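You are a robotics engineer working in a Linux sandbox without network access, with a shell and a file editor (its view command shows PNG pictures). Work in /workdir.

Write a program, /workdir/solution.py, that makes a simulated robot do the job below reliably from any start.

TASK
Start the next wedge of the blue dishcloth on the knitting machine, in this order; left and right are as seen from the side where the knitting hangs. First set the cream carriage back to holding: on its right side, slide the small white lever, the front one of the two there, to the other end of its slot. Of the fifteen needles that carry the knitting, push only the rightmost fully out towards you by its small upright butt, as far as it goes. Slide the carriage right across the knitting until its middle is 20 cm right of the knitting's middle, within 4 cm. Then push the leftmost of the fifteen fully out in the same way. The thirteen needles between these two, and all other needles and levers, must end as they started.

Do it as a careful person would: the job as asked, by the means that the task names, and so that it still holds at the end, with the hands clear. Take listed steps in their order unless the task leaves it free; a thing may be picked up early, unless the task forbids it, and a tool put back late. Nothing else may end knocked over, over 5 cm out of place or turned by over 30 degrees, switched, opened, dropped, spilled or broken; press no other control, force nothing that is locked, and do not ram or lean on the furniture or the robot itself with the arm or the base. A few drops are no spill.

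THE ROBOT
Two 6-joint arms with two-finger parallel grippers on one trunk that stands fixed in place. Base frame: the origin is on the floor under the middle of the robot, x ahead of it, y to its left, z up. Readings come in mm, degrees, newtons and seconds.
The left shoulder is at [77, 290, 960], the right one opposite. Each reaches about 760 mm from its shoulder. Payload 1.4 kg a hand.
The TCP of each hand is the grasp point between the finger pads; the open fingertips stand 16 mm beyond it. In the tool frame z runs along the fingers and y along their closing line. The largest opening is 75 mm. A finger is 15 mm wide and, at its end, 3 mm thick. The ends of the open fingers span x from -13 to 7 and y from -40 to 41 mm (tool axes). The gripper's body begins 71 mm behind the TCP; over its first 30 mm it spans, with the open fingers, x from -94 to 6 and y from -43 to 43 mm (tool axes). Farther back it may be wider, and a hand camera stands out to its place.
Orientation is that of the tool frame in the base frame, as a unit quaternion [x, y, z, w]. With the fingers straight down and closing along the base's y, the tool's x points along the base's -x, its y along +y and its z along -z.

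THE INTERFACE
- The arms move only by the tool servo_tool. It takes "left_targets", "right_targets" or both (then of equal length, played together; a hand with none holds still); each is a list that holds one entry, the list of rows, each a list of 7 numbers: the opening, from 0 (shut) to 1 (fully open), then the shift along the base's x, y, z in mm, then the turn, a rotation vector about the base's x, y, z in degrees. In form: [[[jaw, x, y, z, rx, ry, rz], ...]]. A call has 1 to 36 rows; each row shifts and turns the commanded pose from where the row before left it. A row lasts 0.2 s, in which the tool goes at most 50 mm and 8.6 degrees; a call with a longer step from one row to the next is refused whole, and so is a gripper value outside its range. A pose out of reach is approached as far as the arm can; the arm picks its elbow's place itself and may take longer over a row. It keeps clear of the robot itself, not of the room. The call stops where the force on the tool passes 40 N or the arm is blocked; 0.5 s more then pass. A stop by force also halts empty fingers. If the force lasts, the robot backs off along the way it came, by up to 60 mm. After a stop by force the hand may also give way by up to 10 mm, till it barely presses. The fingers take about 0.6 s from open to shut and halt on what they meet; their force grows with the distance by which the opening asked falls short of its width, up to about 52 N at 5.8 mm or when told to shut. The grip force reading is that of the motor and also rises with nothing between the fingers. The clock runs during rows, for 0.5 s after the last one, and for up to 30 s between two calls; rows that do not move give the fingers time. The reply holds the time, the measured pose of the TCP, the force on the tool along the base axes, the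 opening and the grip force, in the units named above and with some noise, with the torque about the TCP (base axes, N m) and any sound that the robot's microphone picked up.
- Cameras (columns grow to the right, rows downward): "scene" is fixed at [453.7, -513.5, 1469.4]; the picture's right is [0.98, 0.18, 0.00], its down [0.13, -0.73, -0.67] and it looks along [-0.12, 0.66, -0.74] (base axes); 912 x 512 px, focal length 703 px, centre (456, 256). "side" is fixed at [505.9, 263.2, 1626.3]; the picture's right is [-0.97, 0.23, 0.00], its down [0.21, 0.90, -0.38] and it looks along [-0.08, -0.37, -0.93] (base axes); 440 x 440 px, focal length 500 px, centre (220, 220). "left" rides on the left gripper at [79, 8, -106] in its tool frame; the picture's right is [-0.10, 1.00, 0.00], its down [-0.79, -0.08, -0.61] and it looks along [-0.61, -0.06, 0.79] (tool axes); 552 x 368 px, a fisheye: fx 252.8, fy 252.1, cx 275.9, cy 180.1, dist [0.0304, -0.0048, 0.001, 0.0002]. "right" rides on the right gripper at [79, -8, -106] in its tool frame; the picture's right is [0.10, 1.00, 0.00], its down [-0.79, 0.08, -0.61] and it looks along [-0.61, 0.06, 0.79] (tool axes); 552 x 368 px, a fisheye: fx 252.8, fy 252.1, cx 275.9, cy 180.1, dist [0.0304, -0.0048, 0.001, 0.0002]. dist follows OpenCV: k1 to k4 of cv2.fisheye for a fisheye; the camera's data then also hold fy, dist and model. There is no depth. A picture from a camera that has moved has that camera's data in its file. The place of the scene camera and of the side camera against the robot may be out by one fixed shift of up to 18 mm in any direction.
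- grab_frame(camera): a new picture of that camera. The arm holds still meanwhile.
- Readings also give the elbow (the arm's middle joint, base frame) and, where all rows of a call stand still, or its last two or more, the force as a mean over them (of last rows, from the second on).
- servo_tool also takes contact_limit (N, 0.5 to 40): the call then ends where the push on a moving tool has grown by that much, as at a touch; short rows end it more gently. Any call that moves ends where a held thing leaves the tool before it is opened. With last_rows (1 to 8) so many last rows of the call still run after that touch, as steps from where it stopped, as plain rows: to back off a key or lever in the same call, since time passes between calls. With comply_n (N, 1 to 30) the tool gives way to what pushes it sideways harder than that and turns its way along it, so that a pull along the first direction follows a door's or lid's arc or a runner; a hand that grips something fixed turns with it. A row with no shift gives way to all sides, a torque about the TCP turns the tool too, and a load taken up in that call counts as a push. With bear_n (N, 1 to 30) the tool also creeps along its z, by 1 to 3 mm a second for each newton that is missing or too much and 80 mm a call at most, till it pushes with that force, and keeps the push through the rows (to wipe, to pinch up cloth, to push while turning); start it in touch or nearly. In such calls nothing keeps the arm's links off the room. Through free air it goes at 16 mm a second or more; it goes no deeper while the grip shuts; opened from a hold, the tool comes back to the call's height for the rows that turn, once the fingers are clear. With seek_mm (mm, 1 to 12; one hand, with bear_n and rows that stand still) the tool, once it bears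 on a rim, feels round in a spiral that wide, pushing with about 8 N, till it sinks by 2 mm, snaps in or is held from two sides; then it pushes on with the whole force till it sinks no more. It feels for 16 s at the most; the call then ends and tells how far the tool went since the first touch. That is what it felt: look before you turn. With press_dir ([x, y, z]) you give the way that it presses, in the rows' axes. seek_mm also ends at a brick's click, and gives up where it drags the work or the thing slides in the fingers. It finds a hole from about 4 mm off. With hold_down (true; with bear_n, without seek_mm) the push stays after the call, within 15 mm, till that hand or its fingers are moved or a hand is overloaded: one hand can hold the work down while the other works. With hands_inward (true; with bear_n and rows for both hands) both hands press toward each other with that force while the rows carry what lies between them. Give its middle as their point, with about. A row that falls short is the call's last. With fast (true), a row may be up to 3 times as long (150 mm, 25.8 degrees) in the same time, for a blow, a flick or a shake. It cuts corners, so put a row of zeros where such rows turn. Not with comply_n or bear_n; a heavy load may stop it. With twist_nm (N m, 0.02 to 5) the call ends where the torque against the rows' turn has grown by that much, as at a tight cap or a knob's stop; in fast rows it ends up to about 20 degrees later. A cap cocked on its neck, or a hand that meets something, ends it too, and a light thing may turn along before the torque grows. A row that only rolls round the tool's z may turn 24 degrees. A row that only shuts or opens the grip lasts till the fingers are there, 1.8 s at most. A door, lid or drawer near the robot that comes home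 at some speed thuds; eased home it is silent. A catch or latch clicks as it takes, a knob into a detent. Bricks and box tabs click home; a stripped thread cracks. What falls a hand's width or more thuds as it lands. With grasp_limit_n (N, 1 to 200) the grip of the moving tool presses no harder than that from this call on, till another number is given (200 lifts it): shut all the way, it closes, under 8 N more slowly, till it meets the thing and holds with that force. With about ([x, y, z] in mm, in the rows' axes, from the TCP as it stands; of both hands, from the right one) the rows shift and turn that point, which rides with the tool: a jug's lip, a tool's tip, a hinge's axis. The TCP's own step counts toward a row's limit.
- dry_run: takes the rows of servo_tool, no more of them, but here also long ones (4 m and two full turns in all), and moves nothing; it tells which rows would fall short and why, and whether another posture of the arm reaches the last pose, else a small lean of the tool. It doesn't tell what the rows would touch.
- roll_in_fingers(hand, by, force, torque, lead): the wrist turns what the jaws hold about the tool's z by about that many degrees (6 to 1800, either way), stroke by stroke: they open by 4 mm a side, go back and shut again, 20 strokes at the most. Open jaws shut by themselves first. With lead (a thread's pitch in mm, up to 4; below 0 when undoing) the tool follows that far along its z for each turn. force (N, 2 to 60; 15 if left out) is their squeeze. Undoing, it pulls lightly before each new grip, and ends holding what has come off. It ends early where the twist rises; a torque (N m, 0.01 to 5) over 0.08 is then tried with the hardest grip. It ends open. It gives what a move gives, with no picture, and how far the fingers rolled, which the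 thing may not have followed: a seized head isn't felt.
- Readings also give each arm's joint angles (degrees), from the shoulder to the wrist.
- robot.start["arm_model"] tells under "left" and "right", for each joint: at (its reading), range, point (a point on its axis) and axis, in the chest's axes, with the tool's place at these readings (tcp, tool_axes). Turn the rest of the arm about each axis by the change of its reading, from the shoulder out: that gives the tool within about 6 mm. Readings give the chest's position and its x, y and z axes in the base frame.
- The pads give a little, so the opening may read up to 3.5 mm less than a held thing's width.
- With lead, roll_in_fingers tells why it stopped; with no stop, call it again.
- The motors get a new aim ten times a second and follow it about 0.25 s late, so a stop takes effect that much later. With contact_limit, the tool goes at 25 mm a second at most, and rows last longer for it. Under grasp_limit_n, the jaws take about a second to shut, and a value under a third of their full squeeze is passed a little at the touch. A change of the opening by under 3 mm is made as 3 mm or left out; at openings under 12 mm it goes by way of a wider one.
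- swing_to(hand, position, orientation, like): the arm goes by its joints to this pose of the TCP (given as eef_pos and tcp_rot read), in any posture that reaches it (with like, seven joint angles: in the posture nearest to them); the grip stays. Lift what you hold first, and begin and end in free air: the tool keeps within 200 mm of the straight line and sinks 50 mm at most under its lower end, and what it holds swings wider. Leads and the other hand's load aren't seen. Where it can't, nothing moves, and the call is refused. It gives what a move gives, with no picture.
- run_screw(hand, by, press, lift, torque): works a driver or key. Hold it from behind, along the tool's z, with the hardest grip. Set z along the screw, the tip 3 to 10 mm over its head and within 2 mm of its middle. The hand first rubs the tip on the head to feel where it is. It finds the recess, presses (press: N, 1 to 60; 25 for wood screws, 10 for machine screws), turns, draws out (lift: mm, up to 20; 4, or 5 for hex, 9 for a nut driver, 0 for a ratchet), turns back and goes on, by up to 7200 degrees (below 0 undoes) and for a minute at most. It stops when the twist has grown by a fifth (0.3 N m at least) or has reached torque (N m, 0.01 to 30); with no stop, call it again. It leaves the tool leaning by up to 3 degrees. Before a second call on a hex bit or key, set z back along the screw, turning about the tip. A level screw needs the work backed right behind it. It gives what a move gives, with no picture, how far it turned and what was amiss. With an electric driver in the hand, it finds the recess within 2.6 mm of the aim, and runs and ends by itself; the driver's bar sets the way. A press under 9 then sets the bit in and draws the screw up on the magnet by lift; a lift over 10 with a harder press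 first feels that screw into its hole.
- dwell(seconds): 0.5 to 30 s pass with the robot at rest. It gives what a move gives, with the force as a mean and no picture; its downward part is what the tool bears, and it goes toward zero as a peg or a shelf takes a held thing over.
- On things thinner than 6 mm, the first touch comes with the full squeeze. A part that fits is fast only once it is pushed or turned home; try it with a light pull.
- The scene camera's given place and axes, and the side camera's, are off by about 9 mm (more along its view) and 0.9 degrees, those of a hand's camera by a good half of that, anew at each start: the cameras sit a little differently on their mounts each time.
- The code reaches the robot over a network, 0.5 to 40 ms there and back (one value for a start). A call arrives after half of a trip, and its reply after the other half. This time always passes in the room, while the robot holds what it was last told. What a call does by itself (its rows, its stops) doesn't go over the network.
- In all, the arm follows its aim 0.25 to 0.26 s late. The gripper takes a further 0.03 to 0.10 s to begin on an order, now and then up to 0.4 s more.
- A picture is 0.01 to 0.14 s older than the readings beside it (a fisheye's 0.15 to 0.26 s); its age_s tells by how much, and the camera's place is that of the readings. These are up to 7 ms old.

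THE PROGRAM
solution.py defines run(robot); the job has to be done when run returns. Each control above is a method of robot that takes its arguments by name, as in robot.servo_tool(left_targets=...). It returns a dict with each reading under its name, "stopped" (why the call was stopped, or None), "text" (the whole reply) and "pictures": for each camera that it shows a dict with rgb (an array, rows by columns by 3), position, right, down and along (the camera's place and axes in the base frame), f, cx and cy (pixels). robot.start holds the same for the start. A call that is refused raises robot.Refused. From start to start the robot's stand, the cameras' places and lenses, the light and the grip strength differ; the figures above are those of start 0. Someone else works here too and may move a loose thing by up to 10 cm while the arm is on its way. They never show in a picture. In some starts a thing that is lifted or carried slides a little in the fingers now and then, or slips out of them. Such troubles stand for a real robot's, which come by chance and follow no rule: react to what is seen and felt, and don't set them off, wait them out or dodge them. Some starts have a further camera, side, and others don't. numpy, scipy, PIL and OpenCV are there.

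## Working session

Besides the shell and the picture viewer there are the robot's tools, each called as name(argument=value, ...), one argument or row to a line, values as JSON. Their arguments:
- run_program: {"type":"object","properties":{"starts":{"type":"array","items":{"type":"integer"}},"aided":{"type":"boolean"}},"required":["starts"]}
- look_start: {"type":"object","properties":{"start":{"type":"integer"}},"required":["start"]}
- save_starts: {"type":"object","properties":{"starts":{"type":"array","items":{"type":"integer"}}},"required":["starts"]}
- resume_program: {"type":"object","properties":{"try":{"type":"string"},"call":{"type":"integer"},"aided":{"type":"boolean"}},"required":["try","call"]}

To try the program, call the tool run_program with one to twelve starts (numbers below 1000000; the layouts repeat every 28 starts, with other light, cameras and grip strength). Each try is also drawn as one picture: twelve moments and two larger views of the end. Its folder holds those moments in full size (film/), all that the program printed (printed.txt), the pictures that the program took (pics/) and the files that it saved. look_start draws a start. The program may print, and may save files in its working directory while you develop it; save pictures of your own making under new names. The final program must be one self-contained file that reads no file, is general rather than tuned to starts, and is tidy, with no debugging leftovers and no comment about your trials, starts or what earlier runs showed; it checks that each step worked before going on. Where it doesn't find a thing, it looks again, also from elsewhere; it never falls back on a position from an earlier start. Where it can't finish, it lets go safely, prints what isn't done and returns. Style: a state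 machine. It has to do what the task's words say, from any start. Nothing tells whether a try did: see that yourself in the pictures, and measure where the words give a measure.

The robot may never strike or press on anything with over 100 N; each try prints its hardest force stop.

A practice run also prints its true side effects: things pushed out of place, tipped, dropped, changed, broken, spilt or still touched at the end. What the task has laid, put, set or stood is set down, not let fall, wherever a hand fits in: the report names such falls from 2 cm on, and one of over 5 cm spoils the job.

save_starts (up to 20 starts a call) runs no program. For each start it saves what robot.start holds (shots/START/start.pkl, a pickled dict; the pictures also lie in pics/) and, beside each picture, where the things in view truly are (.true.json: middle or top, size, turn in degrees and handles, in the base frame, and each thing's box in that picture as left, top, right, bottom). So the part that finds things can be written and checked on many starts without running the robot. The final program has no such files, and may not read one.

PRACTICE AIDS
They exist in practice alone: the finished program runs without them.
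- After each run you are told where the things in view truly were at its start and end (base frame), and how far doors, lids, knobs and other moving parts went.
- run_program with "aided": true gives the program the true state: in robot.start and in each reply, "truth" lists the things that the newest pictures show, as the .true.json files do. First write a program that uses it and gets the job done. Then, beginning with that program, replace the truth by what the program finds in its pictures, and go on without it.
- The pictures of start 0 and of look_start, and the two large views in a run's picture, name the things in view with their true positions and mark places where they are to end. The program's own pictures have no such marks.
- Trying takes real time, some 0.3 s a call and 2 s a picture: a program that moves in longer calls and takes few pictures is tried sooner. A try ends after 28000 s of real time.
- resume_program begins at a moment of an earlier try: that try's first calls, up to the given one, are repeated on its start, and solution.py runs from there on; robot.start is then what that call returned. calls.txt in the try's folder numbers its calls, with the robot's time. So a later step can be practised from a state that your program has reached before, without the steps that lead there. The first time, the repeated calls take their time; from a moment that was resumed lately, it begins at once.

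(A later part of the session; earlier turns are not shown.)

```bash
cd /workdir; ls; cat mk.sh; wc -l src/*.py; cat src/a_head.py
```

```text
__pycache__
dev
mk.sh
pics
runs
shots
solution.py
src
src_v1
src_v2
start0
view
cd /workdir; cat src/a_head.py src/b_vision.py src/c_things.py src/d_arm.py src/e_job.py > solution.py
if [ "$1" != final ]; then cat src/z_debug.py >> solution.py; fi
python -m py_compile solution.py
   55 src/a_head.py
  232 src/b_vision.py
   77 src/c_things.py
  190 src/d_arm.py
  233 src/e_job.py
   42 src/z_debug.py
  829 total
"""Starts the next wedge on the knitting machine: hold lever, right needle, carriage, left needle.

The fingers only push, steered by the hand cameras. The needle bed is the ruler: its slots and its
teal strip give a camera's pose, and the outline of the fingers gives the fingertip.

Machine frame (mm): the origin is on the bed, under the butt of the rightmost working needle;
x points to the back, y to the left, z up.
Finger frame: the tool's axes, with the origin at the corner of the fingertip that the camera sees.
"""
from enum import Enum

import cv2
import numpy as np
from scipy import ndimage
from scipy.optimize import least_squares
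from scipy.spatial.transform import Rotation

# The make of the machine.
PITCH = 6.5
NEEDLES = 15
STRIP_X, STRIP_Z = -56.7, 1.3
BUTT_RADIUS, BUTT_HEIGHT = 2.65, 7.4
BUTT_OUT_X = -47.5
BUTT_CONTRAST = 0.125
LEVER_FRONT_X, LEVER_BACK_X = -59.0, -46.0
LEVER_HALF, LEVER_Z = np.array([4.5, 2.2, 7.5]), 24.0
LEVER_STANDS_OUT = 12.5
CARRIAGE_HALF = 91.0

# The make of the arm and the hand.
ELBOW, LEAST_BEND = 2, 55.0     # the arm is unsteady with a straighter elbow
FINGERTIP = np.array([7.0, 0.0, 16.0])
FINGER_DEPTHS, FINGER_WIDTHS = [0.0, 27.0, 62.0], [1.64, 6.35, 20.8]
FINGER_BREADTH, FINGER_FLARE = 17.3, 0.67
HALF_OPEN = 37.5
TOUCH_HEIGHT = 5.0


class Trouble(Exception):
    """A step can't be carried on."""


def turn(vector):
    return Rotation.from_rotvec(np.array(vector, float), degrees=True).as_matrix()


def turn_vector(matrix):
    return Rotation.from_matrix(matrix).as_rotvec(degrees=True)


def grid(xs, ys, z):
    """Points of a level plane: y runs down the rows, x along them."""
    return np.stack(np.broadcast_arrays(xs[None, :], ys[:, None], z), -1)
```

```bash
cd /workdir; cat src/d_arm.py; cat src/e_job.py
```

```text
# ------------------------------------------------------------------------------------------- moving

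def attitude(forward, leftward, roll):
    """Fingers down, rolled about their length, then tipped to point forward and to the left."""
    return turn([leftward, 0, 0]) @ turn([0, -forward, 0]) @ turn([0, 0, roll]) @ np.diag([-1.0, 1.0, -1.0])


class Chain:
    """The kinematics of one arm, for the joints that can turn."""

    def __init__(self, start, side):
        model = start["arm_model"][side]
        chest, origin = np.array(start["chest axes"]).T, np.array(start["chest position"])
        self.used = [index for index, (low, high) in enumerate(model["range"]) if high > low]
        self.zero = np.array(model["at"])[self.used]
        self.low, self.high = (np.array(model["range"])[self.used] + [2.5, -2.5]).T
        self.low[ELBOW] = LEAST_BEND
        self.points = np.array(model["point"])[self.used] @ chest.T + origin
        axes = np.array(model["axis"])[self.used] @ chest.T
        self.axes = axes / np.linalg.norm(axes, axis=1)[:, None]
        self.tcp = chest @ model["tcp"] + origin
        self.tool = Rotation.from_matrix(chest @ np.array(model["tool_axes"]).T).as_matrix()

    def forward(self, joints):
        """The TCP's position and rotation, and a point and the axis of each joint."""
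        rotation, shift, points, axes = np.eye(3), np.zeros(3), [], []
        for point, axis, angle in zip(self.points, self.axes, np.radians(joints - self.zero)):
            points.append(rotation @ point + shift)
            axes.append(rotation @ axis)
            rotation = rotation @ cv2.Rodrigues(axis * angle)[0]
            shift = points[-1] - rotation @ point
        return rotation @ self.tcp + shift, rotation @ self.tool, np.array(points), np.array(axes)

    def inverse(self, position, rotation, joints):
        """The joint angles for a pose; near a joint's limit the rotation gives way."""
        for _ in range(40):
            tcp, tool, points, axes = self.forward(joints)
            error = np.r_[position - tcp, 40 * cv2.Rodrigues(rotation @ tool.T)[0].ravel()]
            jacobian = np.vstack([np.cross(axes, tcp - points).T, 40 * axes.T])
            for _ in range(3):
                normal = jacobian.T @ jacobian + 9 * np.eye(len(joints))
                step = np.degrees(np.linalg.solve(normal, jacobian.T @ error))
                jacobian[:, ((joints <= self.low) & (step < 0)) | ((joints >= self.high) & (step > 0))] = 0
            joints = np.clip(joints + step / max(1, abs(step).max() / 5), self.low, self.high)
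            if abs(step).max() < 0.002:
                break
        return joints


class Arm:
    """One arm with its hand camera. Poses are those of the fingertip, in the machine frame.

    The joints stick, so each is commanded ahead by its friction, in the direction that it turns.
    What the readings get wrong is taken from the pictures, as an offset and a twist.
    """

    FRICTION = np.array([0.22, 0.8, 0.5, 0.3, 0.35, 0.3])

    def __init__(self, robot, side):
        self.robot, self.side = robot, side
        self.chain = Chain(robot.start, side)
        self.offset, self.twist, self.sag = np.zeros(3), np.eye(3), np.zeros(3)
        self.mount, self.view = None, None
        self.jaw = min(1.0, robot.start[side + "_width"] / (2 * HALF_OPEN))
        self.note(robot.start)
        self.goal = self.aim = self.joints

    def note(self, reply):
        self.reply = reply
        self.tcp = np.array(reply[self.side + "_eef_pos"])
        self.tool = Rotation.from_quat(reply[self.side + "_tcp_rot"]).as_matrix()
        angles = np.array(reply[self.side + "_joint angles"])[self.chain.used]
        self.joints = self.chain.inverse(self.tcp, self.tool, angles)

    @property
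    def tip(self):
        return self.tcp + self.tool @ FINGERTIP + self.offset

    @property
    def rotation(self):
        return self.twist @ self.tool

    @property
    def shut(self):
        return self.reply[self.side + "_width"] < 3

    def play(self, aims):
        """Commands these joint angles, a row each, and lets the arm come to rest."""
        poses = [self.chain.forward(aim)[:2] for aim in [self.aim, *aims, aims[-1], aims[-1]]]
        rows = [[self.jaw, *(b[0] - a[0]), *turn_vector(b[1] @ a[1].T)] for a, b in zip(poses, poses[1:])]
        for first in range(0, len(rows), 36):
            targets = {self.side + "_targets": [np.array(rows[first:first + 36]).tolist()]}
            self.note(self.robot.servo_tool(**targets))
            if self.reply["stopped"]:
                self.goal = self.aim = self.joints
                raise Trouble(f"the {self.side} hand was stopped: {self.reply['stopped']}")
        self.aim = aims[-1]

    def move(self, rotation, *tips, stride=20.0):
        """Commands straight lines through these places, `stride` mm a row."""
        tool = self.twist.T @ rotation
        joints, lead, aims = self.goal, self.aim - self.goal, []
        for tip in tips:
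            tcp_from, tool_from = self.chain.forward(joints)[:2]
            shift = np.asarray(tip, float) - self.offset - self.sag - tool @ FINGERTIP - tcp_from
            swing = turn_vector(tool @ tool_from.T)
            count = int(max(np.linalg.norm(shift) / stride, np.linalg.norm(swing) / 4.5)) + 1
            for share in np.arange(1, count + 1) / count:
                before = joints
                joints = self.chain.inverse(tcp_from + share * shift, turn(share * swing) @ tool_from, before)
                lead = np.clip(lead + 4 * (joints - before), -self.FRICTION, self.FRICTION)
                aims.append(joints + lead)
            if np.linalg.norm(self.chain.forward(joints)[0] - tcp_from - shift) > 3:
                raise Trouble(f"the {self.side} hand can't reach its place")
        self.goal = joints
        self.play(aims)

    def stroke(self, rotation, tip, run_up):
        """Comes slowly to a place along `run_up` and learns by how much the arm misses it that way."""
        self.move(rotation, np.subtract(tip, run_up), stride=8)
        self.move(rotation, tip, stride=3)
        self.sag = np.clip(self.sag + 0.8 * (self.tip - tip), -12, 12)

    def set_jaw(self, jaw):
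        self.jaw = jaw
        self.play([self.aim] * 3)

    def snap(self):
        """A new picture, with the camera's pose as far as it is known."""
        picture = self.robot.grab_frame(camera=self.side)["pictures"][self.side]
        if self.mount is None:
            axes = Rotation.from_matrix([picture["right"], picture["down"], picture["along"]]).as_matrix()
            self.mount = axes @ self.tool, (np.array(picture["position"]) - self.tcp) @ self.tool - FINGERTIP
        axes, position = self.mount
        mask = self.mount if self.shut else None
        return View(picture, axes @ self.rotation.T, self.tip + self.rotation @ position, mask)

    def trust(self, view):
        """Corrects the readings by a view whose pose is known."""
        axes, position = self.mount
        rotation = view.axes.T @ axes
        self.offset = self.offset + view.position - rotation @ position - self.tip
        self.twist, self.view = rotation @ self.tool.T, view

    def look(self, tilt_doubt=1.0):
        """Takes a picture and places the hand by the bed in it, to the nearest pitch. False if that fails."""
        self.view, before = self.snap(), self.tip[1]
        guesses = (self.view.moved([x, 0, z, 0, 0, 0]) for z in (0, -25, 25) for x in (0, -22, 22))
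        fits = (fit_bed(guess, y, tilt_doubt) for guess in guesses for y in (before, guess.position[1]))
        fitted = next(filter(None, fits), None)
        if fitted is None:
            return False
        self.trust(fitted)
        self.trust(fitted.moved([0, PITCH * round((before - self.tip[1]) / PITCH), 0, 0, 0, 0]))
        return True

    def sight(self, doubt=4.0, tilt_doubt=1.0):
        """Places the hand by the bed and by the row of butts; its y may have been `doubt` mm off."""
        before, reach = self.tip[1], int(3 * doubt / PITCH) + 1
        if not self.look(tilt_doubt):
            return False
        drifts = {shift: self.tip[1] - before + shift * PITCH for shift in range(-reach, reach + 1)}
        counted = count_slots(self.view, {shift: (drift / doubt) ** 2 / 4 for shift, drift in drifts.items()})
        if counted:
            self.trust(counted)
        return counted is not None

    def gauge(self, rotation, places):
        """Finds the fingertip in the hand's camera, from pictures against changing backgrounds."""
        pictures = {0.0: [], 1.0: []}
        for jaw in (1.0, 0.0, 1.0, 0.0):
            self.set_jaw(jaw)
            for place in places:
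                self.move(rotation, place)
                self.look(3.0)
                pictures[jaw].append(self.view.picture)
            places = places[::-1]
            mount = None if jaw else fit_mount(View(self.view.picture, *self.mount), pictures[0.0], pictures[1.0])
            if mount is not None:
                self.mount = mount
                self.trust(self.view)
                return
        raise Trouble(f"the {self.side} camera doesn't make out its fingers")

    def let_go(self, *steps):
        """Takes the load off the fingers where they are, then goes on by these steps from there."""
        here = self.tip
        self.move(self.rotation, here, *(here + step for step in steps), stride=8)


# ------------------------------------------------------------------------------------------ the job

UPRIGHT = attitude(10, 0, 0)
AT_NEEDLE = {"right": attitude(26, 9, -75), "left": attitude(26, -9, 75)}
AT_LEVER = attitude(35, 34, -48)
AT_CARRIAGE = attitude(28, -42, 30)
END_SLOT = {"right": 0, "left": NEEDLES - 1}
INWARD = {"right": 1, "left": -1}
CARRIAGE_GOAL = (NEEDLES - 1) * PITCH / 2 - 200
OVERLAP = 1.4       # how far the finger's edge reaches past the middle of the end butt
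PUSH_LAG = 12       # how far the soft arm trails its command while it pushes the carriage
PUSH_SHARE = 0.98   # a push stops a little short, as the carriage is not brought back
STRADDLE_JAW, STRADDLE_HEIGHT = 0.35, 22.0
TRIES = 4


class State(Enum):
    FIND_MACHINE = "find the knitting machine"
    BRING_RIGHT_HAND = "bring the right hand to the bed"
    SET_LEVER = "set the right hold lever"
    PUSH_RIGHT_NEEDLE = "push out the rightmost needle"
    BRING_LEFT_HAND = "bring the left hand to the carriage"
    SLIDE_CARRIAGE = "slide the carriage across"
    PUSH_LEFT_NEEDLE = "push out the leftmost needle"
    CHECK_ROW = "check the row of needles"
    DONE = "done"


def by_end_butt(arm, x, inward, z):
    """A place by the butt at this hand's end of the row, `inward` mm towards the row's middle."""
    return np.array([x, END_SLOT[arm.side] * PITCH + INWARD[arm.side] * inward, z], float)


def see_butts(arm, slots):
    """The x of these slots' butts, from as many places as it takes."""
    places = np.full(len(slots), np.nan)
    for vantage in ((0, 30, 45), (5, 50, 40), (-25, -10, 45), (-5, 12, 55), (-15, -20, 35)):
        arm.move(AT_NEEDLE[arm.side], by_end_butt(arm, *vantage))
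        if arm.sight(10.0, 3.0):
            places = np.where(np.isnan(places), butt_places(arm.view, slots), places)
            if not np.isnan(places).any():
                return places
    raise Trouble("the needles' butts were not all found")


def land_behind_butt(arm, butt):
    """Sets the fingertip on the bed behind the end butt, clear of its neighbour. False if it won't."""
    rotation, run_up = AT_NEEDLE[arm.side], [0, 5 * INWARD[arm.side], -18]
    for height in (24, 17):
        arm.stroke(rotation, by_end_butt(arm, butt + 8, OVERLAP, height), run_up)
        if not arm.sight():
            return False
    spot = by_end_butt(arm, butt + 8, OVERLAP, TOUCH_HEIGHT)
    for _ in range(6):
        arm.stroke(rotation, spot, run_up)
        if not arm.sight():
            return False
        if np.all(abs(arm.tip - spot) < [2.8, 1.0, 2.5]):
            return True
    return False


def push_needle(arm):
    """Pushes the needle at this hand's end of the row by its butt, till it is seen to be fully out."""
    for _ in range(4):
        butt, = see_butts(arm, [END_SLOT[arm.side]])
        if butt < BUTT_OUT_X + 1.0:
            return
        if land_behind_butt(arm, butt):
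            path = [(butt, OVERLAP, 1), (butt - 12, OVERLAP, 0), (BUTT_OUT_X - 12, OVERLAP + 4, 0)]
            arm.move(AT_NEEDLE[arm.side], *(by_end_butt(arm, *place) for place in path), stride=3)
        arm.let_go([1, 0, 25])
    raise Trouble(f"the {arm.side} needle was not seen to be out")


class Job:
    """Each state does a step, checks it and returns the next state. A state can be run again."""

    def __init__(self, robot):
        self.left, self.right = Arm(robot, "left"), Arm(robot, "right")
        self.at_work, self.carriage_y = None, None

    def see_carriage(self, arm, rotation, outward, vantages):
        """Looks from one place after the other; yields the y of the carriage's side wherever it is seen."""
        for vantage in vantages:
            arm.move(rotation, vantage)
            side = find_carriage(arm.view, outward) if arm.look(3.0) else None
            if side is not None:
                self.carriage_y = side - outward * CARRIAGE_HALF
                yield side

    def see_lever(self):
        side = self.carriage_y - CARRIAGE_HALF
        vantages = [-75, side - 50, 52], [-70, side - 65, 58], [-85, side - 42, 60]
        for side in self.see_carriage(self.right, AT_LEVER, -1, vantages):
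            lever = find_lever(self.right.view, side)
            if lever is not None:
                return lever
        raise Trouble("the hold lever was not found")

    def see_left_side(self):
        """The y of the carriage's left side; near the goal it is measured against the row of butts."""
        arm, side = self.left, self.carriage_y + CARRIAGE_HALF
        arm.jaw = 0.0
        vantages = [-70, side + 65, 65], [-60, side + 85, 70], [-80, side + 50, 75], [-80, side - 10, 100]
        for side in self.see_carriage(arm, AT_CARRIAGE, 1, vantages):
            before = arm.tip[1]
            if self.carriage_y > CARRIAGE_GOAL + 50 or arm.sight(15.0):
                self.carriage_y += arm.tip[1] - before
                return self.carriage_y + CARRIAGE_HALF
        raise Trouble("the carriage's left side was not found")

    def push_carriage(self, side):
        """Straddles the carriage's left top edge: one finger rests on the top while the other pushes."""
        arm, height = self.left, STRADDLE_HEIGHT
        arm.jaw = STRADDLE_JAW
        arm.stroke(AT_CARRIAGE, [-112, side + 30, height + 19], [0, -12, -12])
        arm.move(AT_CARRIAGE, [-112, side, height + 7], stride=5)
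        end = side + PUSH_SHARE * (CARRIAGE_GOAL - self.carriage_y) - PUSH_LAG
        for y in np.linspace(side - 20, end, int((side - end) / 110) + 2):
            arm.move(AT_CARRIAGE, [-118, y, STRADDLE_HEIGHT - 5], stride=8)
            if abs(arm.tip[2] - height) > 9:
                break
            height, self.carriage_y = arm.tip[2], arm.tip[1] - CARRIAGE_HALF
        # The top is level, so what the height has changed by is an error of the readings.
        arm.offset = arm.offset + [0, 0, STRADDLE_HEIGHT - height]
        arm.let_go([0, 12, 12], [0, self.carriage_y + CARRIAGE_HALF + 30 - arm.tip[1], 20])

    def find_machine(self):
        arm = self.right
        self.left.move(UPRIGHT, [260, 400, 1000])
        for place in ([400, -70, 930], [400, -170, 950], [360, 10, 980], [330, -70, 1000]):
            arm.move(AT_NEEDLE["right"], place)
            view = find_bed(arm.snap())
            view = view and fit_bed(view, view.position[1] - 30, 5.0)
            view = view and count_slots(view, dict.fromkeys(range(-50, 51), 0.0))
            if view:
                arm.trust(view)
                return State.BRING_RIGHT_HAND
        raise Trouble("the needle bed and its row of butts were not seen")

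    def bring_right_hand(self):
        arm = self.at_work = self.right
        arm.gauge(AT_NEEDLE["right"], [[-38, -25, 62], [-28, -10, 52]])
        see_butts(arm, [0])
        return State.SET_LEVER

    def set_lever(self):
        arm = self.right
        if next(self.see_carriage(arm, AT_LEVER, -1, ([-75, y, 80] for y in (60, 120, 180, 10))), None) is None:
            raise Trouble("the carriage's right side was not found")
        before = -np.inf
        for _ in range(4):
            x, y, _ = self.see_lever()
            goes_no_further, before = x < before + 1.5, x
            if x > LEVER_BACK_X - (6.0 if goes_no_further else 3.2):
                arm.move(AT_LEVER, [-75, y - 80, 72])
                return State.PUSH_RIGHT_NEEDLE
            arm.move(AT_LEVER, [x - 25, y - 20, LEVER_Z + 6], stride=8)
            for aside in (-6, 1.5):
                arm.stroke(AT_LEVER, [x - 15, y + aside, LEVER_Z + 2], [8, 6, 0])
            arm.move(AT_LEVER, [x - 5, y + 1.5, LEVER_Z + 2], [x + 5, y + 2.5, LEVER_Z + 8],
                     [LEVER_BACK_X + 6, y + 3.5, LEVER_Z + 10], stride=3)
            arm.let_go([-4, -2, 0], [-12, -15, 8])
        raise Trouble("the hold lever was not seen to go over")

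    def push_right_needle(self):
        push_needle(self.right)
        self.clear_hand()
        return State.BRING_LEFT_HAND

    def bring_left_hand(self):
        arm, side = self.left, self.carriage_y + CARRIAGE_HALF
        if arm.view is None:
            arm.offset = self.right.offset
        self.at_work = arm
        arm.move(AT_CARRIAGE, [-190, side + 85, 150])
        side = next(self.see_carriage(arm, AT_CARRIAGE, 1, ([-110, side + y, 100] for y in (75, 40, 130))), None)
        if side is None:
            raise Trouble("the carriage's left side was not found")
        arm.gauge(AT_CARRIAGE, [[-100, side + 80, 80], [-85, side + 65, 62]])
        return State.SLIDE_CARRIAGE

    def slide_carriage(self):
        for _ in range(4):
            side = self.see_left_side()
            if self.carriage_y < CARRIAGE_GOAL - 35:
                raise Trouble("the carriage stands too far to the right")
            if self.carriage_y < CARRIAGE_GOAL + 22:
                return State.PUSH_LEFT_NEEDLE
            self.push_carriage(side)
        raise Trouble("the carriage was not seen to get to its place")

    def push_left_needle(self):
        push_needle(self.left)
        return State.CHECK_ROW

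    def check_row(self):
        wanted = np.r_[BUTT_OUT_X, np.zeros(NEEDLES - 2), BUTT_OUT_X]
        wrong = np.flatnonzero(abs(see_butts(self.left, range(NEEDLES)) - wanted) > 2.5)
        if len(wrong):
            raise Trouble(f"counted from the right, needles {(wrong + 1).tolist()} are out of place")
        return State.DONE

    def clear_hand(self):
        """Takes the working hand up and back, out of the way of the carriage and the yarn."""
        arm = self.at_work
        if arm is self.right:
            arm.move(arm.rotation, [arm.tip[0], arm.tip[1], 75], [-60, -15, 80], [-200, -60, 130])
            arm.move(UPRIGHT, [-290, -230, 190])
        elif arm is self.left:
            arm.move(arm.rotation, [arm.tip[0], arm.tip[1], 75], [-220, arm.tip[1] + 110, 130])
        self.at_work = None


def run(robot):
    job, state, tries = Job(robot), State.FIND_MACHINE, 0
    try:
        while state is not State.DONE and tries < TRIES:
            try:
                state, tries = getattr(job, state.name.lower())(), 0
            except (Trouble, robot.Refused) as trouble:
                print(f"Failed to {state.value}: {trouble}")
                tries += 1
                if job.at_work:
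                    job.at_work.let_go([0, 0, max(0.0, 60 - job.at_work.tip[2])])
        job.clear_hand()
    except (Trouble, robot.Refused) as trouble:
        print("The hand could not be taken clear:", trouble)
    left_undone = list(State)[list(State).index(state):-1]
    print("Not done: " + "; ".join(step.value for step in left_undone) if left_undone else "The next wedge is started.")
```

```bash
cd /workdir; cat src/z_debug.py; cat dev/sum.sh; cat dev/ik.py; ls runs | tail -20; cat runs/028_start12012/log.txt | cut -c1-220
```

```text
# ---- development only
import pickle, traceback
np.set_printoptions(precision=1, suppress=True, linewidth=220)
LOG=[];LINES=[]
def log(*a): LINES.append(' '.join(str(x) for x in a))
def add(*a): LINES[-1]+=' '+' '.join(str(x) for x in a)
_move,_look,_sight,_run=Arm.move,Arm.look,Arm.sight,run
def _m(s,rotation,*tips,**kw):
    try:_move(s,rotation,*tips,**kw)
    finally: log(f'#{CALLS[0]}',s.side[0],'to',np.array(tips[-1],float),'miss',s.tip-tips[-1],'sag',s.sag,'F',np.array(s.reply[s.side+'_wrist_force']).round().astype(int))
def _l(s,*a,**kw):
    b=s.tip;v=_look(s,*a,**kw)
    add('| look',s.tip if v else 'FAILED','jump',s.tip-b)
    LOG.append(dict(call=CALLS[0],side=s.side,ok=v,pic=s.view.picture,axes=s.view.axes,position=s.view.position,mount=s.mount,mask=s.view.mount,tip=s.tip,rot=s.rotation))
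    return v
def _s(s,*a,**kw):
    r=_sight(s,*a,**kw);d=s.tip[1]-LOG[-1]['tip'][1]
    LOG[-1].update(position=s.view.position,tip=s.tip)
    if not r or abs(d)>1: add('sight',r or 'UNDECIDED',round(d,1))
    return r
Arm.move,Arm.look,Arm.sight=_m,_l,_s
def _wrap(name):
    f=globals()[name]
    def g(*a,**kw):
        r=f(*a,**kw)
        if name=='land_behind_butt': log('LANDED',r,a[0].side,a[0].tip-by_end_butt(a[0],0,0,0))
        elif name=='fit_mount': log('MOUNT',r and (r[1],round(np.linalg.norm(r[1]),1)))
        else: log(name.upper(),r if r is None else np.round(r,1))
        return r
    globals()[name]=g
for _n in 'find_lever find_carriage butt_places land_behind_butt fit_mount'.split(): _wrap(_n)
CALLS=[0]
class _R:
    def __init__(s,r): s.r=r;s.start=r.start;s.Refused=r.Refused
    def __getattr__(s,n):
        def f(**kw):
            CALLS[0]+=1;return getattr(s.r,n)(**kw)
        return f
def run(robot):
    try:_run(_R(robot))
    except Exception: log(traceback.format_exc());print(traceback.format_exc())
    pickle.dump(LOG,open('looks.pkl','wb'));open('log.txt','w').write('\n'.join(' '.join(l.split()) for l in LINES)+'\n')
for d in runs/$1_*; do echo "== ${d#runs/} lever $(grep -o 'FIND_LEVER [^|]*' $d/log.txt | sed -E 's/FIND_LEVER \[? *([-0-9.None]+).*/\1/' | tr '\n' ' ') und $(grep -c UNDECIDED $d/log.txt) lookfail $(grep -c FAILED $d/log.txt) mountfail $(grep -c 'MOUNT None' $d/log.txt) carNone $(grep -c 'CARRIAGE None' $d/log.txt) nan $(grep -c nan $d/log.txt) $(grep LANDED $d/log.txt | sed 's/LANDED//' | tr '\n' ' ') pushes $(grep -cE 'to \[-112. .* 29\. *\]' $d/log.txt) z $(grep -E 'to \[-118' $d/log.txt | sed -E 's/.*miss \[ *[^ ]+ +[^ ]+ +([-0-9.]+) *\].*/\1/' | tr '\n' ' ')"; done
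for d in runs/$1_*; do grep -oE 'jump \[[^]]*\]' $d/log.txt | tr -d '[]' | awk '{m=sqrt($2*$2+$4*$4); if(m>6) printf "%.0f ", m} END{printf "| "}'; done; echo
import pickle
for f in 'a_head','b_vision','c_things','d_arm','e_job': exec(open(f'/workdir/src/{f}.py').read())
np.set_printoptions(precision=1,suppress=True,linewidth=200)
st=pickle.load(open('/workdir/shots/0/start.pkl','rb'))
for side,sg in(('left',-1),('right',1)):
  ch=Chain(st,side);o=np.array([620+14,-46.75,795.]);j=np.array(st[side+'_joint angles'])[ch.used]
  R=turn([0,2,0])@AT_NEEDLE[side];y0=91*(sg<0)
  for p in ([-100,y0,100],[0,y0+30*sg,45],[5,y0+50*sg,40],[8,y0,42],[8,y0,5],[-12,y0,5],[-59,y0,0]):
    j=ch.inverse(o+p-R@FINGERTIP,R,j)
    t,T,_,_=ch.forward(j);print(side,p,j,'pos err',t+T@FINGERTIP-o-p,'tcp err',t+R@FINGERTIP-o-p,'rot err',turn_vector(T@R.T))
023_start26
024_start1001
024_start10010
024_start11011
024_start12012
024_start2002
024_start3003
024_start4004
024_start5005
024_start6006
024_start7007
024_start8008
024_start9009
025_start4004
026_start4004
027_start4004
028_start12012
028_start4004
028_start5005
028_start8008
#1 l to [ 260. 400. 1000.] miss [-0.4 -0.4 -2.9] sag [0. 0. 0.] F [-2 -3 -3]
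#2 r to [400. -70. 930.] miss [-0.8 -0.6 0.3] sag [0. 0. 0.] F [4 1 0]
#5 r to [-38. -25. 62.] miss [-1. -0.7 -1. ] sag [0. 0. 0.] F [-5 0 0] | look [-39.2 -22.5 60.6] jump [-0.2 3.2 -0.4]
#7 r to [-28. -10. 52.] miss [ 1.1 -1.9 -1.4] sag [0. 0. 0.] F [-6 -2 0] | look [-26. -14.9 50.4] jump [ 0.9 -3. -0.1]
#10 r to [-28. -10. 52.] miss [ 2.3 -0.4 0.3] sag [0. 0. 0.] F [-1 -1 0] | look [-25.8 -10.5 52.3] jump [-0.1 -0.1 -0. ]
#12 r to [-38. -25. 62.] miss [ 1.8 -0.1 -3. ] sag [0. 0. 0.] F [ 6 2 -1] | look [-37.8 -22. 58.6] jump [-1.6 3.1 -0.4]
MOUNT (array([ 68.2, -9.3, -118.5]), np.float64(137.1))
#14 r to [ 0. 30. 45.] miss [3.8 1.8 0.6] sag [0. 0. 0.] F [1 0 2] | look [ 5.3 35. 45.4] jump [ 1.6 3.1 -0.2] sight True -6.5
BUTT_PLACES [0.1]
#16 r to [-75. 60. 80.] miss [-0.9 0.3 -1.5] sag [0. 0. 0.] F [ 5 2 -1] | look [-75.7 59. 76.5] jump [ 0.3 -1.3 -2. ]
FIND_CARRIAGE None
#18 r to [-75. 120. 80.] miss [ 0. -1.7 -0.8] sag [0. 0. 0.] F [-4 -3 2] | look [-74.9 118.1 79.2] jump [ 0. -0.2 -0.1]
FIND_CARRIAGE 181.7
#20 r to [-75. 131.7 52. ] miss [ 0.3 -2.8 -1.4] sag [0. 0. 0.] F [-4 -3 0] | look [-74.8 128.7 50.2] jump [-0.1 -0.1 -0.4]
FIND_CARRIAGE 182.2
FIND_LEVER [-60.5 168.7 24. ]
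#22 r to [-85.5 148.7 30. ] miss [-1. -2.9 -2.5] sag [0. 0. 0.] F [1 0 2]
#23 r to [-83.5 156.7 26. ] miss [ 0.1 -1.7 -0.5] sag [0. 0. 0.] F [-4 -3 1]
#24 r to [-75.5 162.7 26. ] miss [ 0.8 -0.9 0.3] sag [0. 0. 0.] F [-4 -4 2]
#25 r to [-83.5 164.2 26. ] miss [-3.1 -1.9 -6.6] sag [ 0.6 -0.7 0.2] F [ 4 2 -2]
#26 r to [-75.5 170.2 26. ] miss [-1.5 0.1 -1.2] sag [ 0.6 -0.7 0.2] F [-4 -4 1]
#27 r to [-40. 172.2 34. ] miss [-16.5 -2.2 -16.6] sag [-0.6 -0.6 -0.7] F [-4 -2 1]
#28 r to [-68.5 154.9 25.4] miss [ 0.3 -1.8 -1.2] sag [-0.6 -0.6 -0.7] F [ 5 4 -2]
#29 r to [-75. 132.2 52. ] miss [-0.4 -1.6 -3.1] sag [-0.6 -0.6 -0.7] F [ 4 3 -2] | look [-77.4 133.1 48.3] jump [-1.9 2.5 -0.6]
FIND_CARRIAGE 182.0
FIND_LEVER [-46.5 170. 24. ]
#31 r to [-75. 90. 72.] miss [-0. -0.7 -1.1] sag [-0.6 -0.6 -0.7] F [ 5 3 -2]
#32 r to [ 0. 30. 45.] miss [2.8 0.1 0.7] sag [-0.6 -0.6 -0.7] F [-7 -3 -1] | look [ 3.1 32.4 48.7] jump [0.3 2.3 2.9]
BUTT_PLACES [-0.1]
#34 r to [ 7.8 -3.6 42. ] miss [2.5 0.7 0.5] sag [-0.6 -0.6 -0.7] F [2 1 2]
#35 r to [ 7.8 1.4 24. ] miss [ 4. -0.4 3.5] sag [-0.6 -0.6 -0.7] F [2 0 2] | look [13.2 -2.1 28.1] jump [ 1.4 -3.2 0.6]
#37 r to [ 7.8 -3.6 35. ] miss [-4.7 -1.1 -8.7] sag [ 2.6 -0.9 2.1] F [ 7 2 -2]
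#38 r to [ 7.8 1.4 17. ] miss [-3.7 -0.3 -4.7] sag [ 2.6 -0.9 2.1] F [ 0 -1 2] | look [ 4.2 0.8 12.6] jump [ 0.1 -0.3 0.3]
#40 r to [ 7.8 -3.6 23. ] miss [-1.8 0.1 -2.5] sag [-0.4 -1.1 -1.7] F [-1 0 -2]
#41 r to [7.8 1.4 5. ] miss [-3. -2.4 -0.4] sag [-0.4 -1.1 -1.7] F [-9 -4 2] | look [ 4.8 -1. 4.9] jump [0. 0. 0.3]
#43 r to [ 7.8 -3.6 23. ] miss [ 4.4 1.1 -1. ] sag [-2.8 -3.1 -2. ] F [ 4 1 -1]
#44 r to [7.8 1.4 5. ] miss [3.2 0.6 1. ] sag [-2.8 -3.1 -2. ] F [-7 -3 0] | look [11. 1.9 5.1] jump [-0.1 -0. -0.9]
#46 r to [ 7.8 -3.6 23. ] miss [1.6 1.8 1.5] sag [-0.2 -2.6 -1.3] F [ 3 1 -2]
#47 r to [7.8 1.4 5. ] miss [-2.7 -1.3 -0.6] sag [-0.2 -2.6 -1.3] F [-5 -2 2] | look [5.1 0.2 5. ] jump [-0.1 0.2 0.6]
#49 r to [ 7.8 -3.6 23. ] miss [-0. 0.5 -2.3] sag [-2.4 -3.7 -1.8] F [-1 0 -4]
#50 r to [7.8 1.4 5. ] miss [3.4 2.7 0.6] sag [-2.4 -3.7 -1.8] F [-5 -2 2] | look [11.3 4.1 4.9] jump [ 0.1 -0.1 -0.7]
#52 r to [ 7.8 -3.6 23. ] miss [-1.9 0.5 -2.3] sag [ 0.4 -1.5 -1.3] F [ 4 2 -1]
#53 r to [7.8 1.4 5. ] miss [-1.6 -1.4 -0.9] sag [ 0.4 -1.5 -1.3] F [-1 -2 3] | look [ 6.1 -0.1 4.9] jump [-0.2 -0.1 0.8]
#55 r to [ 7.8 -3.6 23. ] miss [2.9 2.4 1.5] sag [-0.9 -2.7 -2. ] F [ 6 3 -1]
#56 r to [7.8 1.4 5. ] miss [3.4 1.3 4.2] sag [-0.9 -2.7 -2. ] F [-2 -2 2] | look [11.4 2.7 8.5] jump [ 0.1 0. -0.7]
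LANDED False right [11.4 2.7 8.5]
#58 r to [12.4 2.7 33.5] miss [-0.4 -0.1 -3. ] sag [ 1.9 -1.6 1.3] F [ 4 2 -1]
#59 r to [ 0. 30. 45.] miss [0.4 1.1 0.8] sag [ 1.9 -1.6 1.3] F [ 9 3 -1] | look [ 0.4 31.2 44.5] jump [ 0. 0.1 -1.2]
BUTT_PLACES [0.1]
#61 r to [ 8.1 -3.6 42. ] miss [-0.3 0.9 1.6] sag [ 1.9 -1.6 1.3] F [7 4 0]
#62 r to [ 8.1 1.4 24. ] miss [-3. 0.2 -5.2] sag [ 1.9 -1.6 1.3] F [ 0 -1 1] | look [ 5.2 1.8 20.6] jump [0.1 0.2 1.8]
#64 r to [ 8.1 -3.6 35. ] miss [-1.1 1.9 0.2] sag [-0.6 -1.5 -2.8] F [ 4 1 -2]
#65 r to [ 8.1 1.4 17. ] miss [3.7 1.5 3.8] sag [-0.6 -1.5 -2.8] F [-2 -1 1] | look [11.7 2.6 20.6] jump [-0.1 -0.3 -0.2]
#67 r to [ 8.1 -3.6 23. ] miss [-5.3 0.4 -5.8] sag [ 2.4 -0.3 0.2] F [ 7 4 -1]
#68 r to [8.1 1.4 5. ] miss [-4.2 -1.5 -0.5] sag [ 2.4 -0.3 0.2] F [-5 -3 3] | look [4. 0.1 5. ] jump [0. 0.2 0.5]
#70 r to [ 8.1 -3.6 23. ] miss [ 1.1 0.8 -0.5] sag [-0.9 -1.5 -0.2] F [ 6 3 -1]
#71 r to [8.1 1.4 5. ] miss [ 3.1 -0.2 0.7] sag [-0.9 -1.5 -0.2] F [-6 -2 2] | look [11. 1. 5.] jump [-0.1 -0.2 -0.7]
#73 r to [ 8.1 -3.6 23. ] miss [-2.8 -0.9 -5.6] sag [ 1.5 -1.7 0.4] F [ 7 4 -1]
#74 r to [8.1 1.4 5. ] miss [-3.2 -2.4 -0.5] sag [ 1.5 -1.7 0.4] F [ 0 -1 3] | look [ 5. -1.1 4.8] jump [ 0.1 -0.1 0.3]
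#76 r to [ 8.1 -3.6 23. ] miss [ 1. 1.5 -2.3] sag [-1. -3.7 -0.1] F [ 5 3 -1]
#77 r to [8.1 1.4 5. ] miss [3.3 0.5 0.1] sag [-1. -3.7 -0.1] F [-7 -2 2] | look [11.5 1.9 4.8] jump [ 0.1 -0.1 -0.3]
#79 r to [ 8.1 -3.6 23. ] miss [-2. 0.4 -5. ] sag [ 1.6 -3.2 0. ] F [6 2 0]
#80 r to [8.1 1.4 5. ] miss [-2.6 -1.5 -0.7] sag [ 1.6 -3.2 0. ] F [-6 -3 2] | look [ 5.5 -0.1 4.9] jump [-0.1 -0. 0.6]
#82 r to [ 8.1 -3.6 23. ] miss [ 2.1 2.7 -2.9] sag [-0.5 -4.4 -0.5] F [ 1 0 -1]
#83 r to [8.1 1.4 5. ] miss [4.8 3. 5.2] sag [-0.5 -4.4 -0.5] F [-4 -2 2] | look [13.2 4.7 10.1] jump [ 0.3 0.3 -0.1]
LANDED False right [13.2 4.7 10.1]
#85 r to [14.2 4.7 35.1] miss [-0.2 0.2 -5.2] sag [ 3.4 -2. 3.6] F [14 5 -2]
#86 r to [ 0. 30. 45.] miss [-1.5 1.9 -4.2] sag [ 3.4 -2. 3.6] F [ 0 0 -1] | look [-2.2 31.8 39.2] jump [-0.7 -0.1 -1.6]
BUTT_PLACES [-0.4]
#88 r to [ 7.6 -3.6 42. ] miss [ -7.5 -2. -11.3] sag [ 3.4 -2. 3.6] F [-1 0 -2]
#89 r to [ 7.6 1.4 24. ] miss [ -5.9 -2.1 -10.8] sag [ 3.4 -2. 3.6] F [-4 -2 1] | look [ 2.1 -0.5 14.5] jump [0.4 0.1 1.3]
#91 r to [ 7.6 -3.6 35. ] miss [1.4 1.8 2.2] sag [-1.3 -3.7 -5. ] F [-2 0 -2]
#92 r to [ 7.6 1.4 17. ] miss [3.4 0.3 3.6] sag [-1.3 -3.7 -5. ] F [-5 -2 0] | look [10.9 1.7 20.5] jump [-0.1 0. -0.1]
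#94 r to [ 7.6 -3.6 23. ] miss [-2.9 1.4 -5.6] sag [ 1.4 -3.4 -2.1] F [ 6 3 -2]
#95 r to [7.6 1.4 5. ] miss [-1.7 0. -0.4] sag [ 1.4 -3.4 -2.1] F [-1 -1 4] | look [6.1 1.1 4.9] jump [ 0.2 -0.4 0.3]
LANDED True right [6.1 1.1 4.9]
#97 r to [-59.5 5.4 0. ] miss [14.8 -4.6 6.7] sag [ 0. -3.4 -2.4] F [ 7 1 -2]
#98 r to [-43.7 0.8 31.7] miss [ 1.9 -2.5 0.6] sag [ 0. -3.4 -2.4] F [ 1 0 -1]
#99 r to [ 0. 30. 45.] miss [-0.4 2.6 0.5] sag [ 0. -3.4 -2.4] F [-7 -4 0] | look [-0.1 32.4 44.6] jump [ 0.3 -0.2 -0.9]
BUTT_PLACES [-47.4]
#101 r to [-200. -60. 130.] miss [0.6 1.7 0.8] sag [ 0. -3.4 -2.4] F [4 1 0]
#102 r to [-290. -230. 190.] miss [1.5 2.1 2.3] sag [ 0. -3.4 -2.4] F [ 0 0 -2]
#103 l to [-190. 449. 150.] miss [-0.5 1.4 -0.3] sag [0. 0. 0.] F [-3 -4 -1]
#104 l to [-110. 439. 100.] miss [-0.6 -1.2 0.8] sag [0. 0. 0.] F [-5 -2 -1] | look [-121.5 438.9 116.7] jump [-10.9 1. 15.9]
FIND_CARRIAGE 349.0
#107 l to [-100. 429. 80.] miss [-1.8 -1.2 0.1] sag [0. 0. 0.] F [-5 -2 0] | look [-99.9 428.7 80.9] jump [1.9 0.9 0.8]
#109 l to [-85. 414. 62.] miss [-0.7 -0.8 0.5] sag [0. 0. 0.] F [0 0 2] | look [-84.9 413.4 62.8] jump [0.8 0.2 0.3]
#112 l to [-85. 414. 62.] miss [-1.6 -1.2 -1.8] sag [0. 0. 0.] F [ 5 3 -1] | look [-86.7 412.2 59.7] jump [-0.2 -0.6 -0.5]
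#114 l to [-100. 429. 80.] miss [-2.2 2.2 -0. ] sag [0. 0. 0.] F [ 6 3 -3] | look [-102.4 428.8 78.6] jump [-0.1 -2.3 -1.4]
MOUNT (array([ 73.8, 2.2, -132.2]), np.float64(151.4))
#116 l to [-70. 414. 65.] miss [-2. -1.5 1.7] sag [0. 0. 0.] F [-5 -2 0] | look [-72.1 415.3 68.2] jump [-0.1 2.8 1.6]
FIND_CARRIAGE 347.7
#118 l to [-112. 389.7 53. ] miss [-0. -0.8 -1. ] sag [0. 0. 0.] F [ 4 3 -1]
#119 l to [-112. 377.7 41. ] miss [-1.4 -0.5 -2. ] sag [0. 0. 0.] F [ 4 3 -2]
#120 l to [-112. 347.7 29. ] miss [0.2 2.7 0.7] sag [-1.1 -0.4 -1.6] F [ 3 3 -1]
#121 l to [-118. 327.7 17. ] miss [ 9.9 12.1 8.8] sag [-1.1 -0.4 -1.6] F [4 4 1]
#122 l to [-118. 228.9 17. ] miss [ 9.8 14. 1.6] sag [-1.1 -0.4 -1.6] F [4 5 0]
#123 l to [-118. 130.2 17. ] miss [14. 22.8 0.2] sag [-1.1 -0.4 -1.6] F [-5 8 3]
#124 l to [-118. 31.5 17. ] miss [20.4 22.9 -0.2] sag [-1.1 -0.4 -1.6] F [-3 7 2]
#125 l to [-118. -67.3 17. ] miss [14.5 13.4 0.5] sag [-1.1 -0.4 -1.6] F [-3 6 1]
#126 l to [-103.5 -23.9 42. ] miss [-0.4 -0.3 0.6] sag [-1.1 -0.4 -1.6] F [ 4 -4 -2]
#127 l to [-70. 11.1 65. ] miss [ 2. 1.4 -0.9] sag [-1.1 -0.4 -1.6] F [-5 1 0] | look [-69.1 10.7 64.1] jump [-1.2 -1.8 -0. ]
FIND_CARRIAGE -55.9 | look [-69.1 10.7 64.1] jump [0. 0. 0.] sight True 6.5
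#130 l to [ 0. 61. 45.] miss [5.2 0.2 4.7] sag [-1.1 -0.4 -1.6] F [-3 1 1] | look [ 8.3 60. 50.5] jump [ 3.1 -1.2 0.8]
BUTT_PLACES [0.4]
#132 l to [ 8.3 94.6 42. ] miss [ 5.1 -1. 3.1] sag [-1.1 -0.4 -1.6] F [0 0 0]
#133 l to [ 8.3 89.6 24. ] miss [5.9 0.1 4.5] sag [-1.1 -0.4 -1.6] F [-2 1 2] | look [14.9 90.3 28.2] jump [ 0.6 0.6 -0.3]
#135 l to [ 8.3 94.6 35. ] miss [-1.4 -0.4 -3.5] sag [ 3.6 -0.3 2. ] F [ 3 -2 -2]
#136 l to [ 8.3 89.6 17. ] miss [0.5 0.5 2.2] sag [ 3.6 -0.3 2. ] F [-2 1 1] | look [ 9.1 89.9 19.4] jump [ 0.2 -0.2 0.2]
#138 l to [ 8.3 94.6 23. ] miss [-2.3 -0. -5.1] sag [4. 0.1 3.8] F [ 4 -2 -1]
#139 l to [ 8.3 89.6 5. ] miss [-0.1 -0.1 1.1] sag [4. 0.1 3.8] F [-2 2 2] | look [ 8.5 89.8 5.9] jump [ 0.2 0.3 -0.2]
LANDED True left [ 8.5 -1.2 5.9]
#141 l to [-59.5 85.6 0. ] miss [17.1 3.5 5. ] sag [3.9 0. 4.7] F [ 8 -1 -2]
#142 l to [-41.4 89.1 30. ] miss [-0.5 3.2 -4.9] sag [3.9 0. 4.7] F [-2 0 -3]
#143 l to [ 0. 61. 45.] miss [-3.3 0.5 -4.6] sag [3.9 0. 4.7] F [-6 4 0] | look [-3.7 61.3 40.2] jump [-0.3 -0.2 -0.2]
BUTT_PLACES [-47.4]
#145 l to [ 0. 61. 45.] miss [-1.2 0. -3.1] sag [3.9 0. 4.7] F [-3 2 1] | look [-1.6 60.3 42. ] jump [-0.3 -0.7 0.1]
BUTT_PLACES [-47.4 0.4 0.4 0.1 0.4 0.4 0.4 0.4 0.4 0.4 0.1 0.6 0.1 nan -47.4]
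#147 l to [ 5. 41. 40.] miss [ 1.4 -1.4 -0.7] sag [3.9 0. 4.7] F [1 0 1] | look [ 5.8 40. 39.1] jump [-0.6 0.4 -0.2]
BUTT_PLACES [-47.4 0.1 0.4 0.4 0.4 0.4 0.4 0.4 0.4 0.1 0.4 0.1 0.1 0.1 -47.4]
#149 l to [-220. 150. 130.] miss [ 0.2 -0.4 -1.9] sag [3.9 0. 4.7] F [ 3 -2 1]
```

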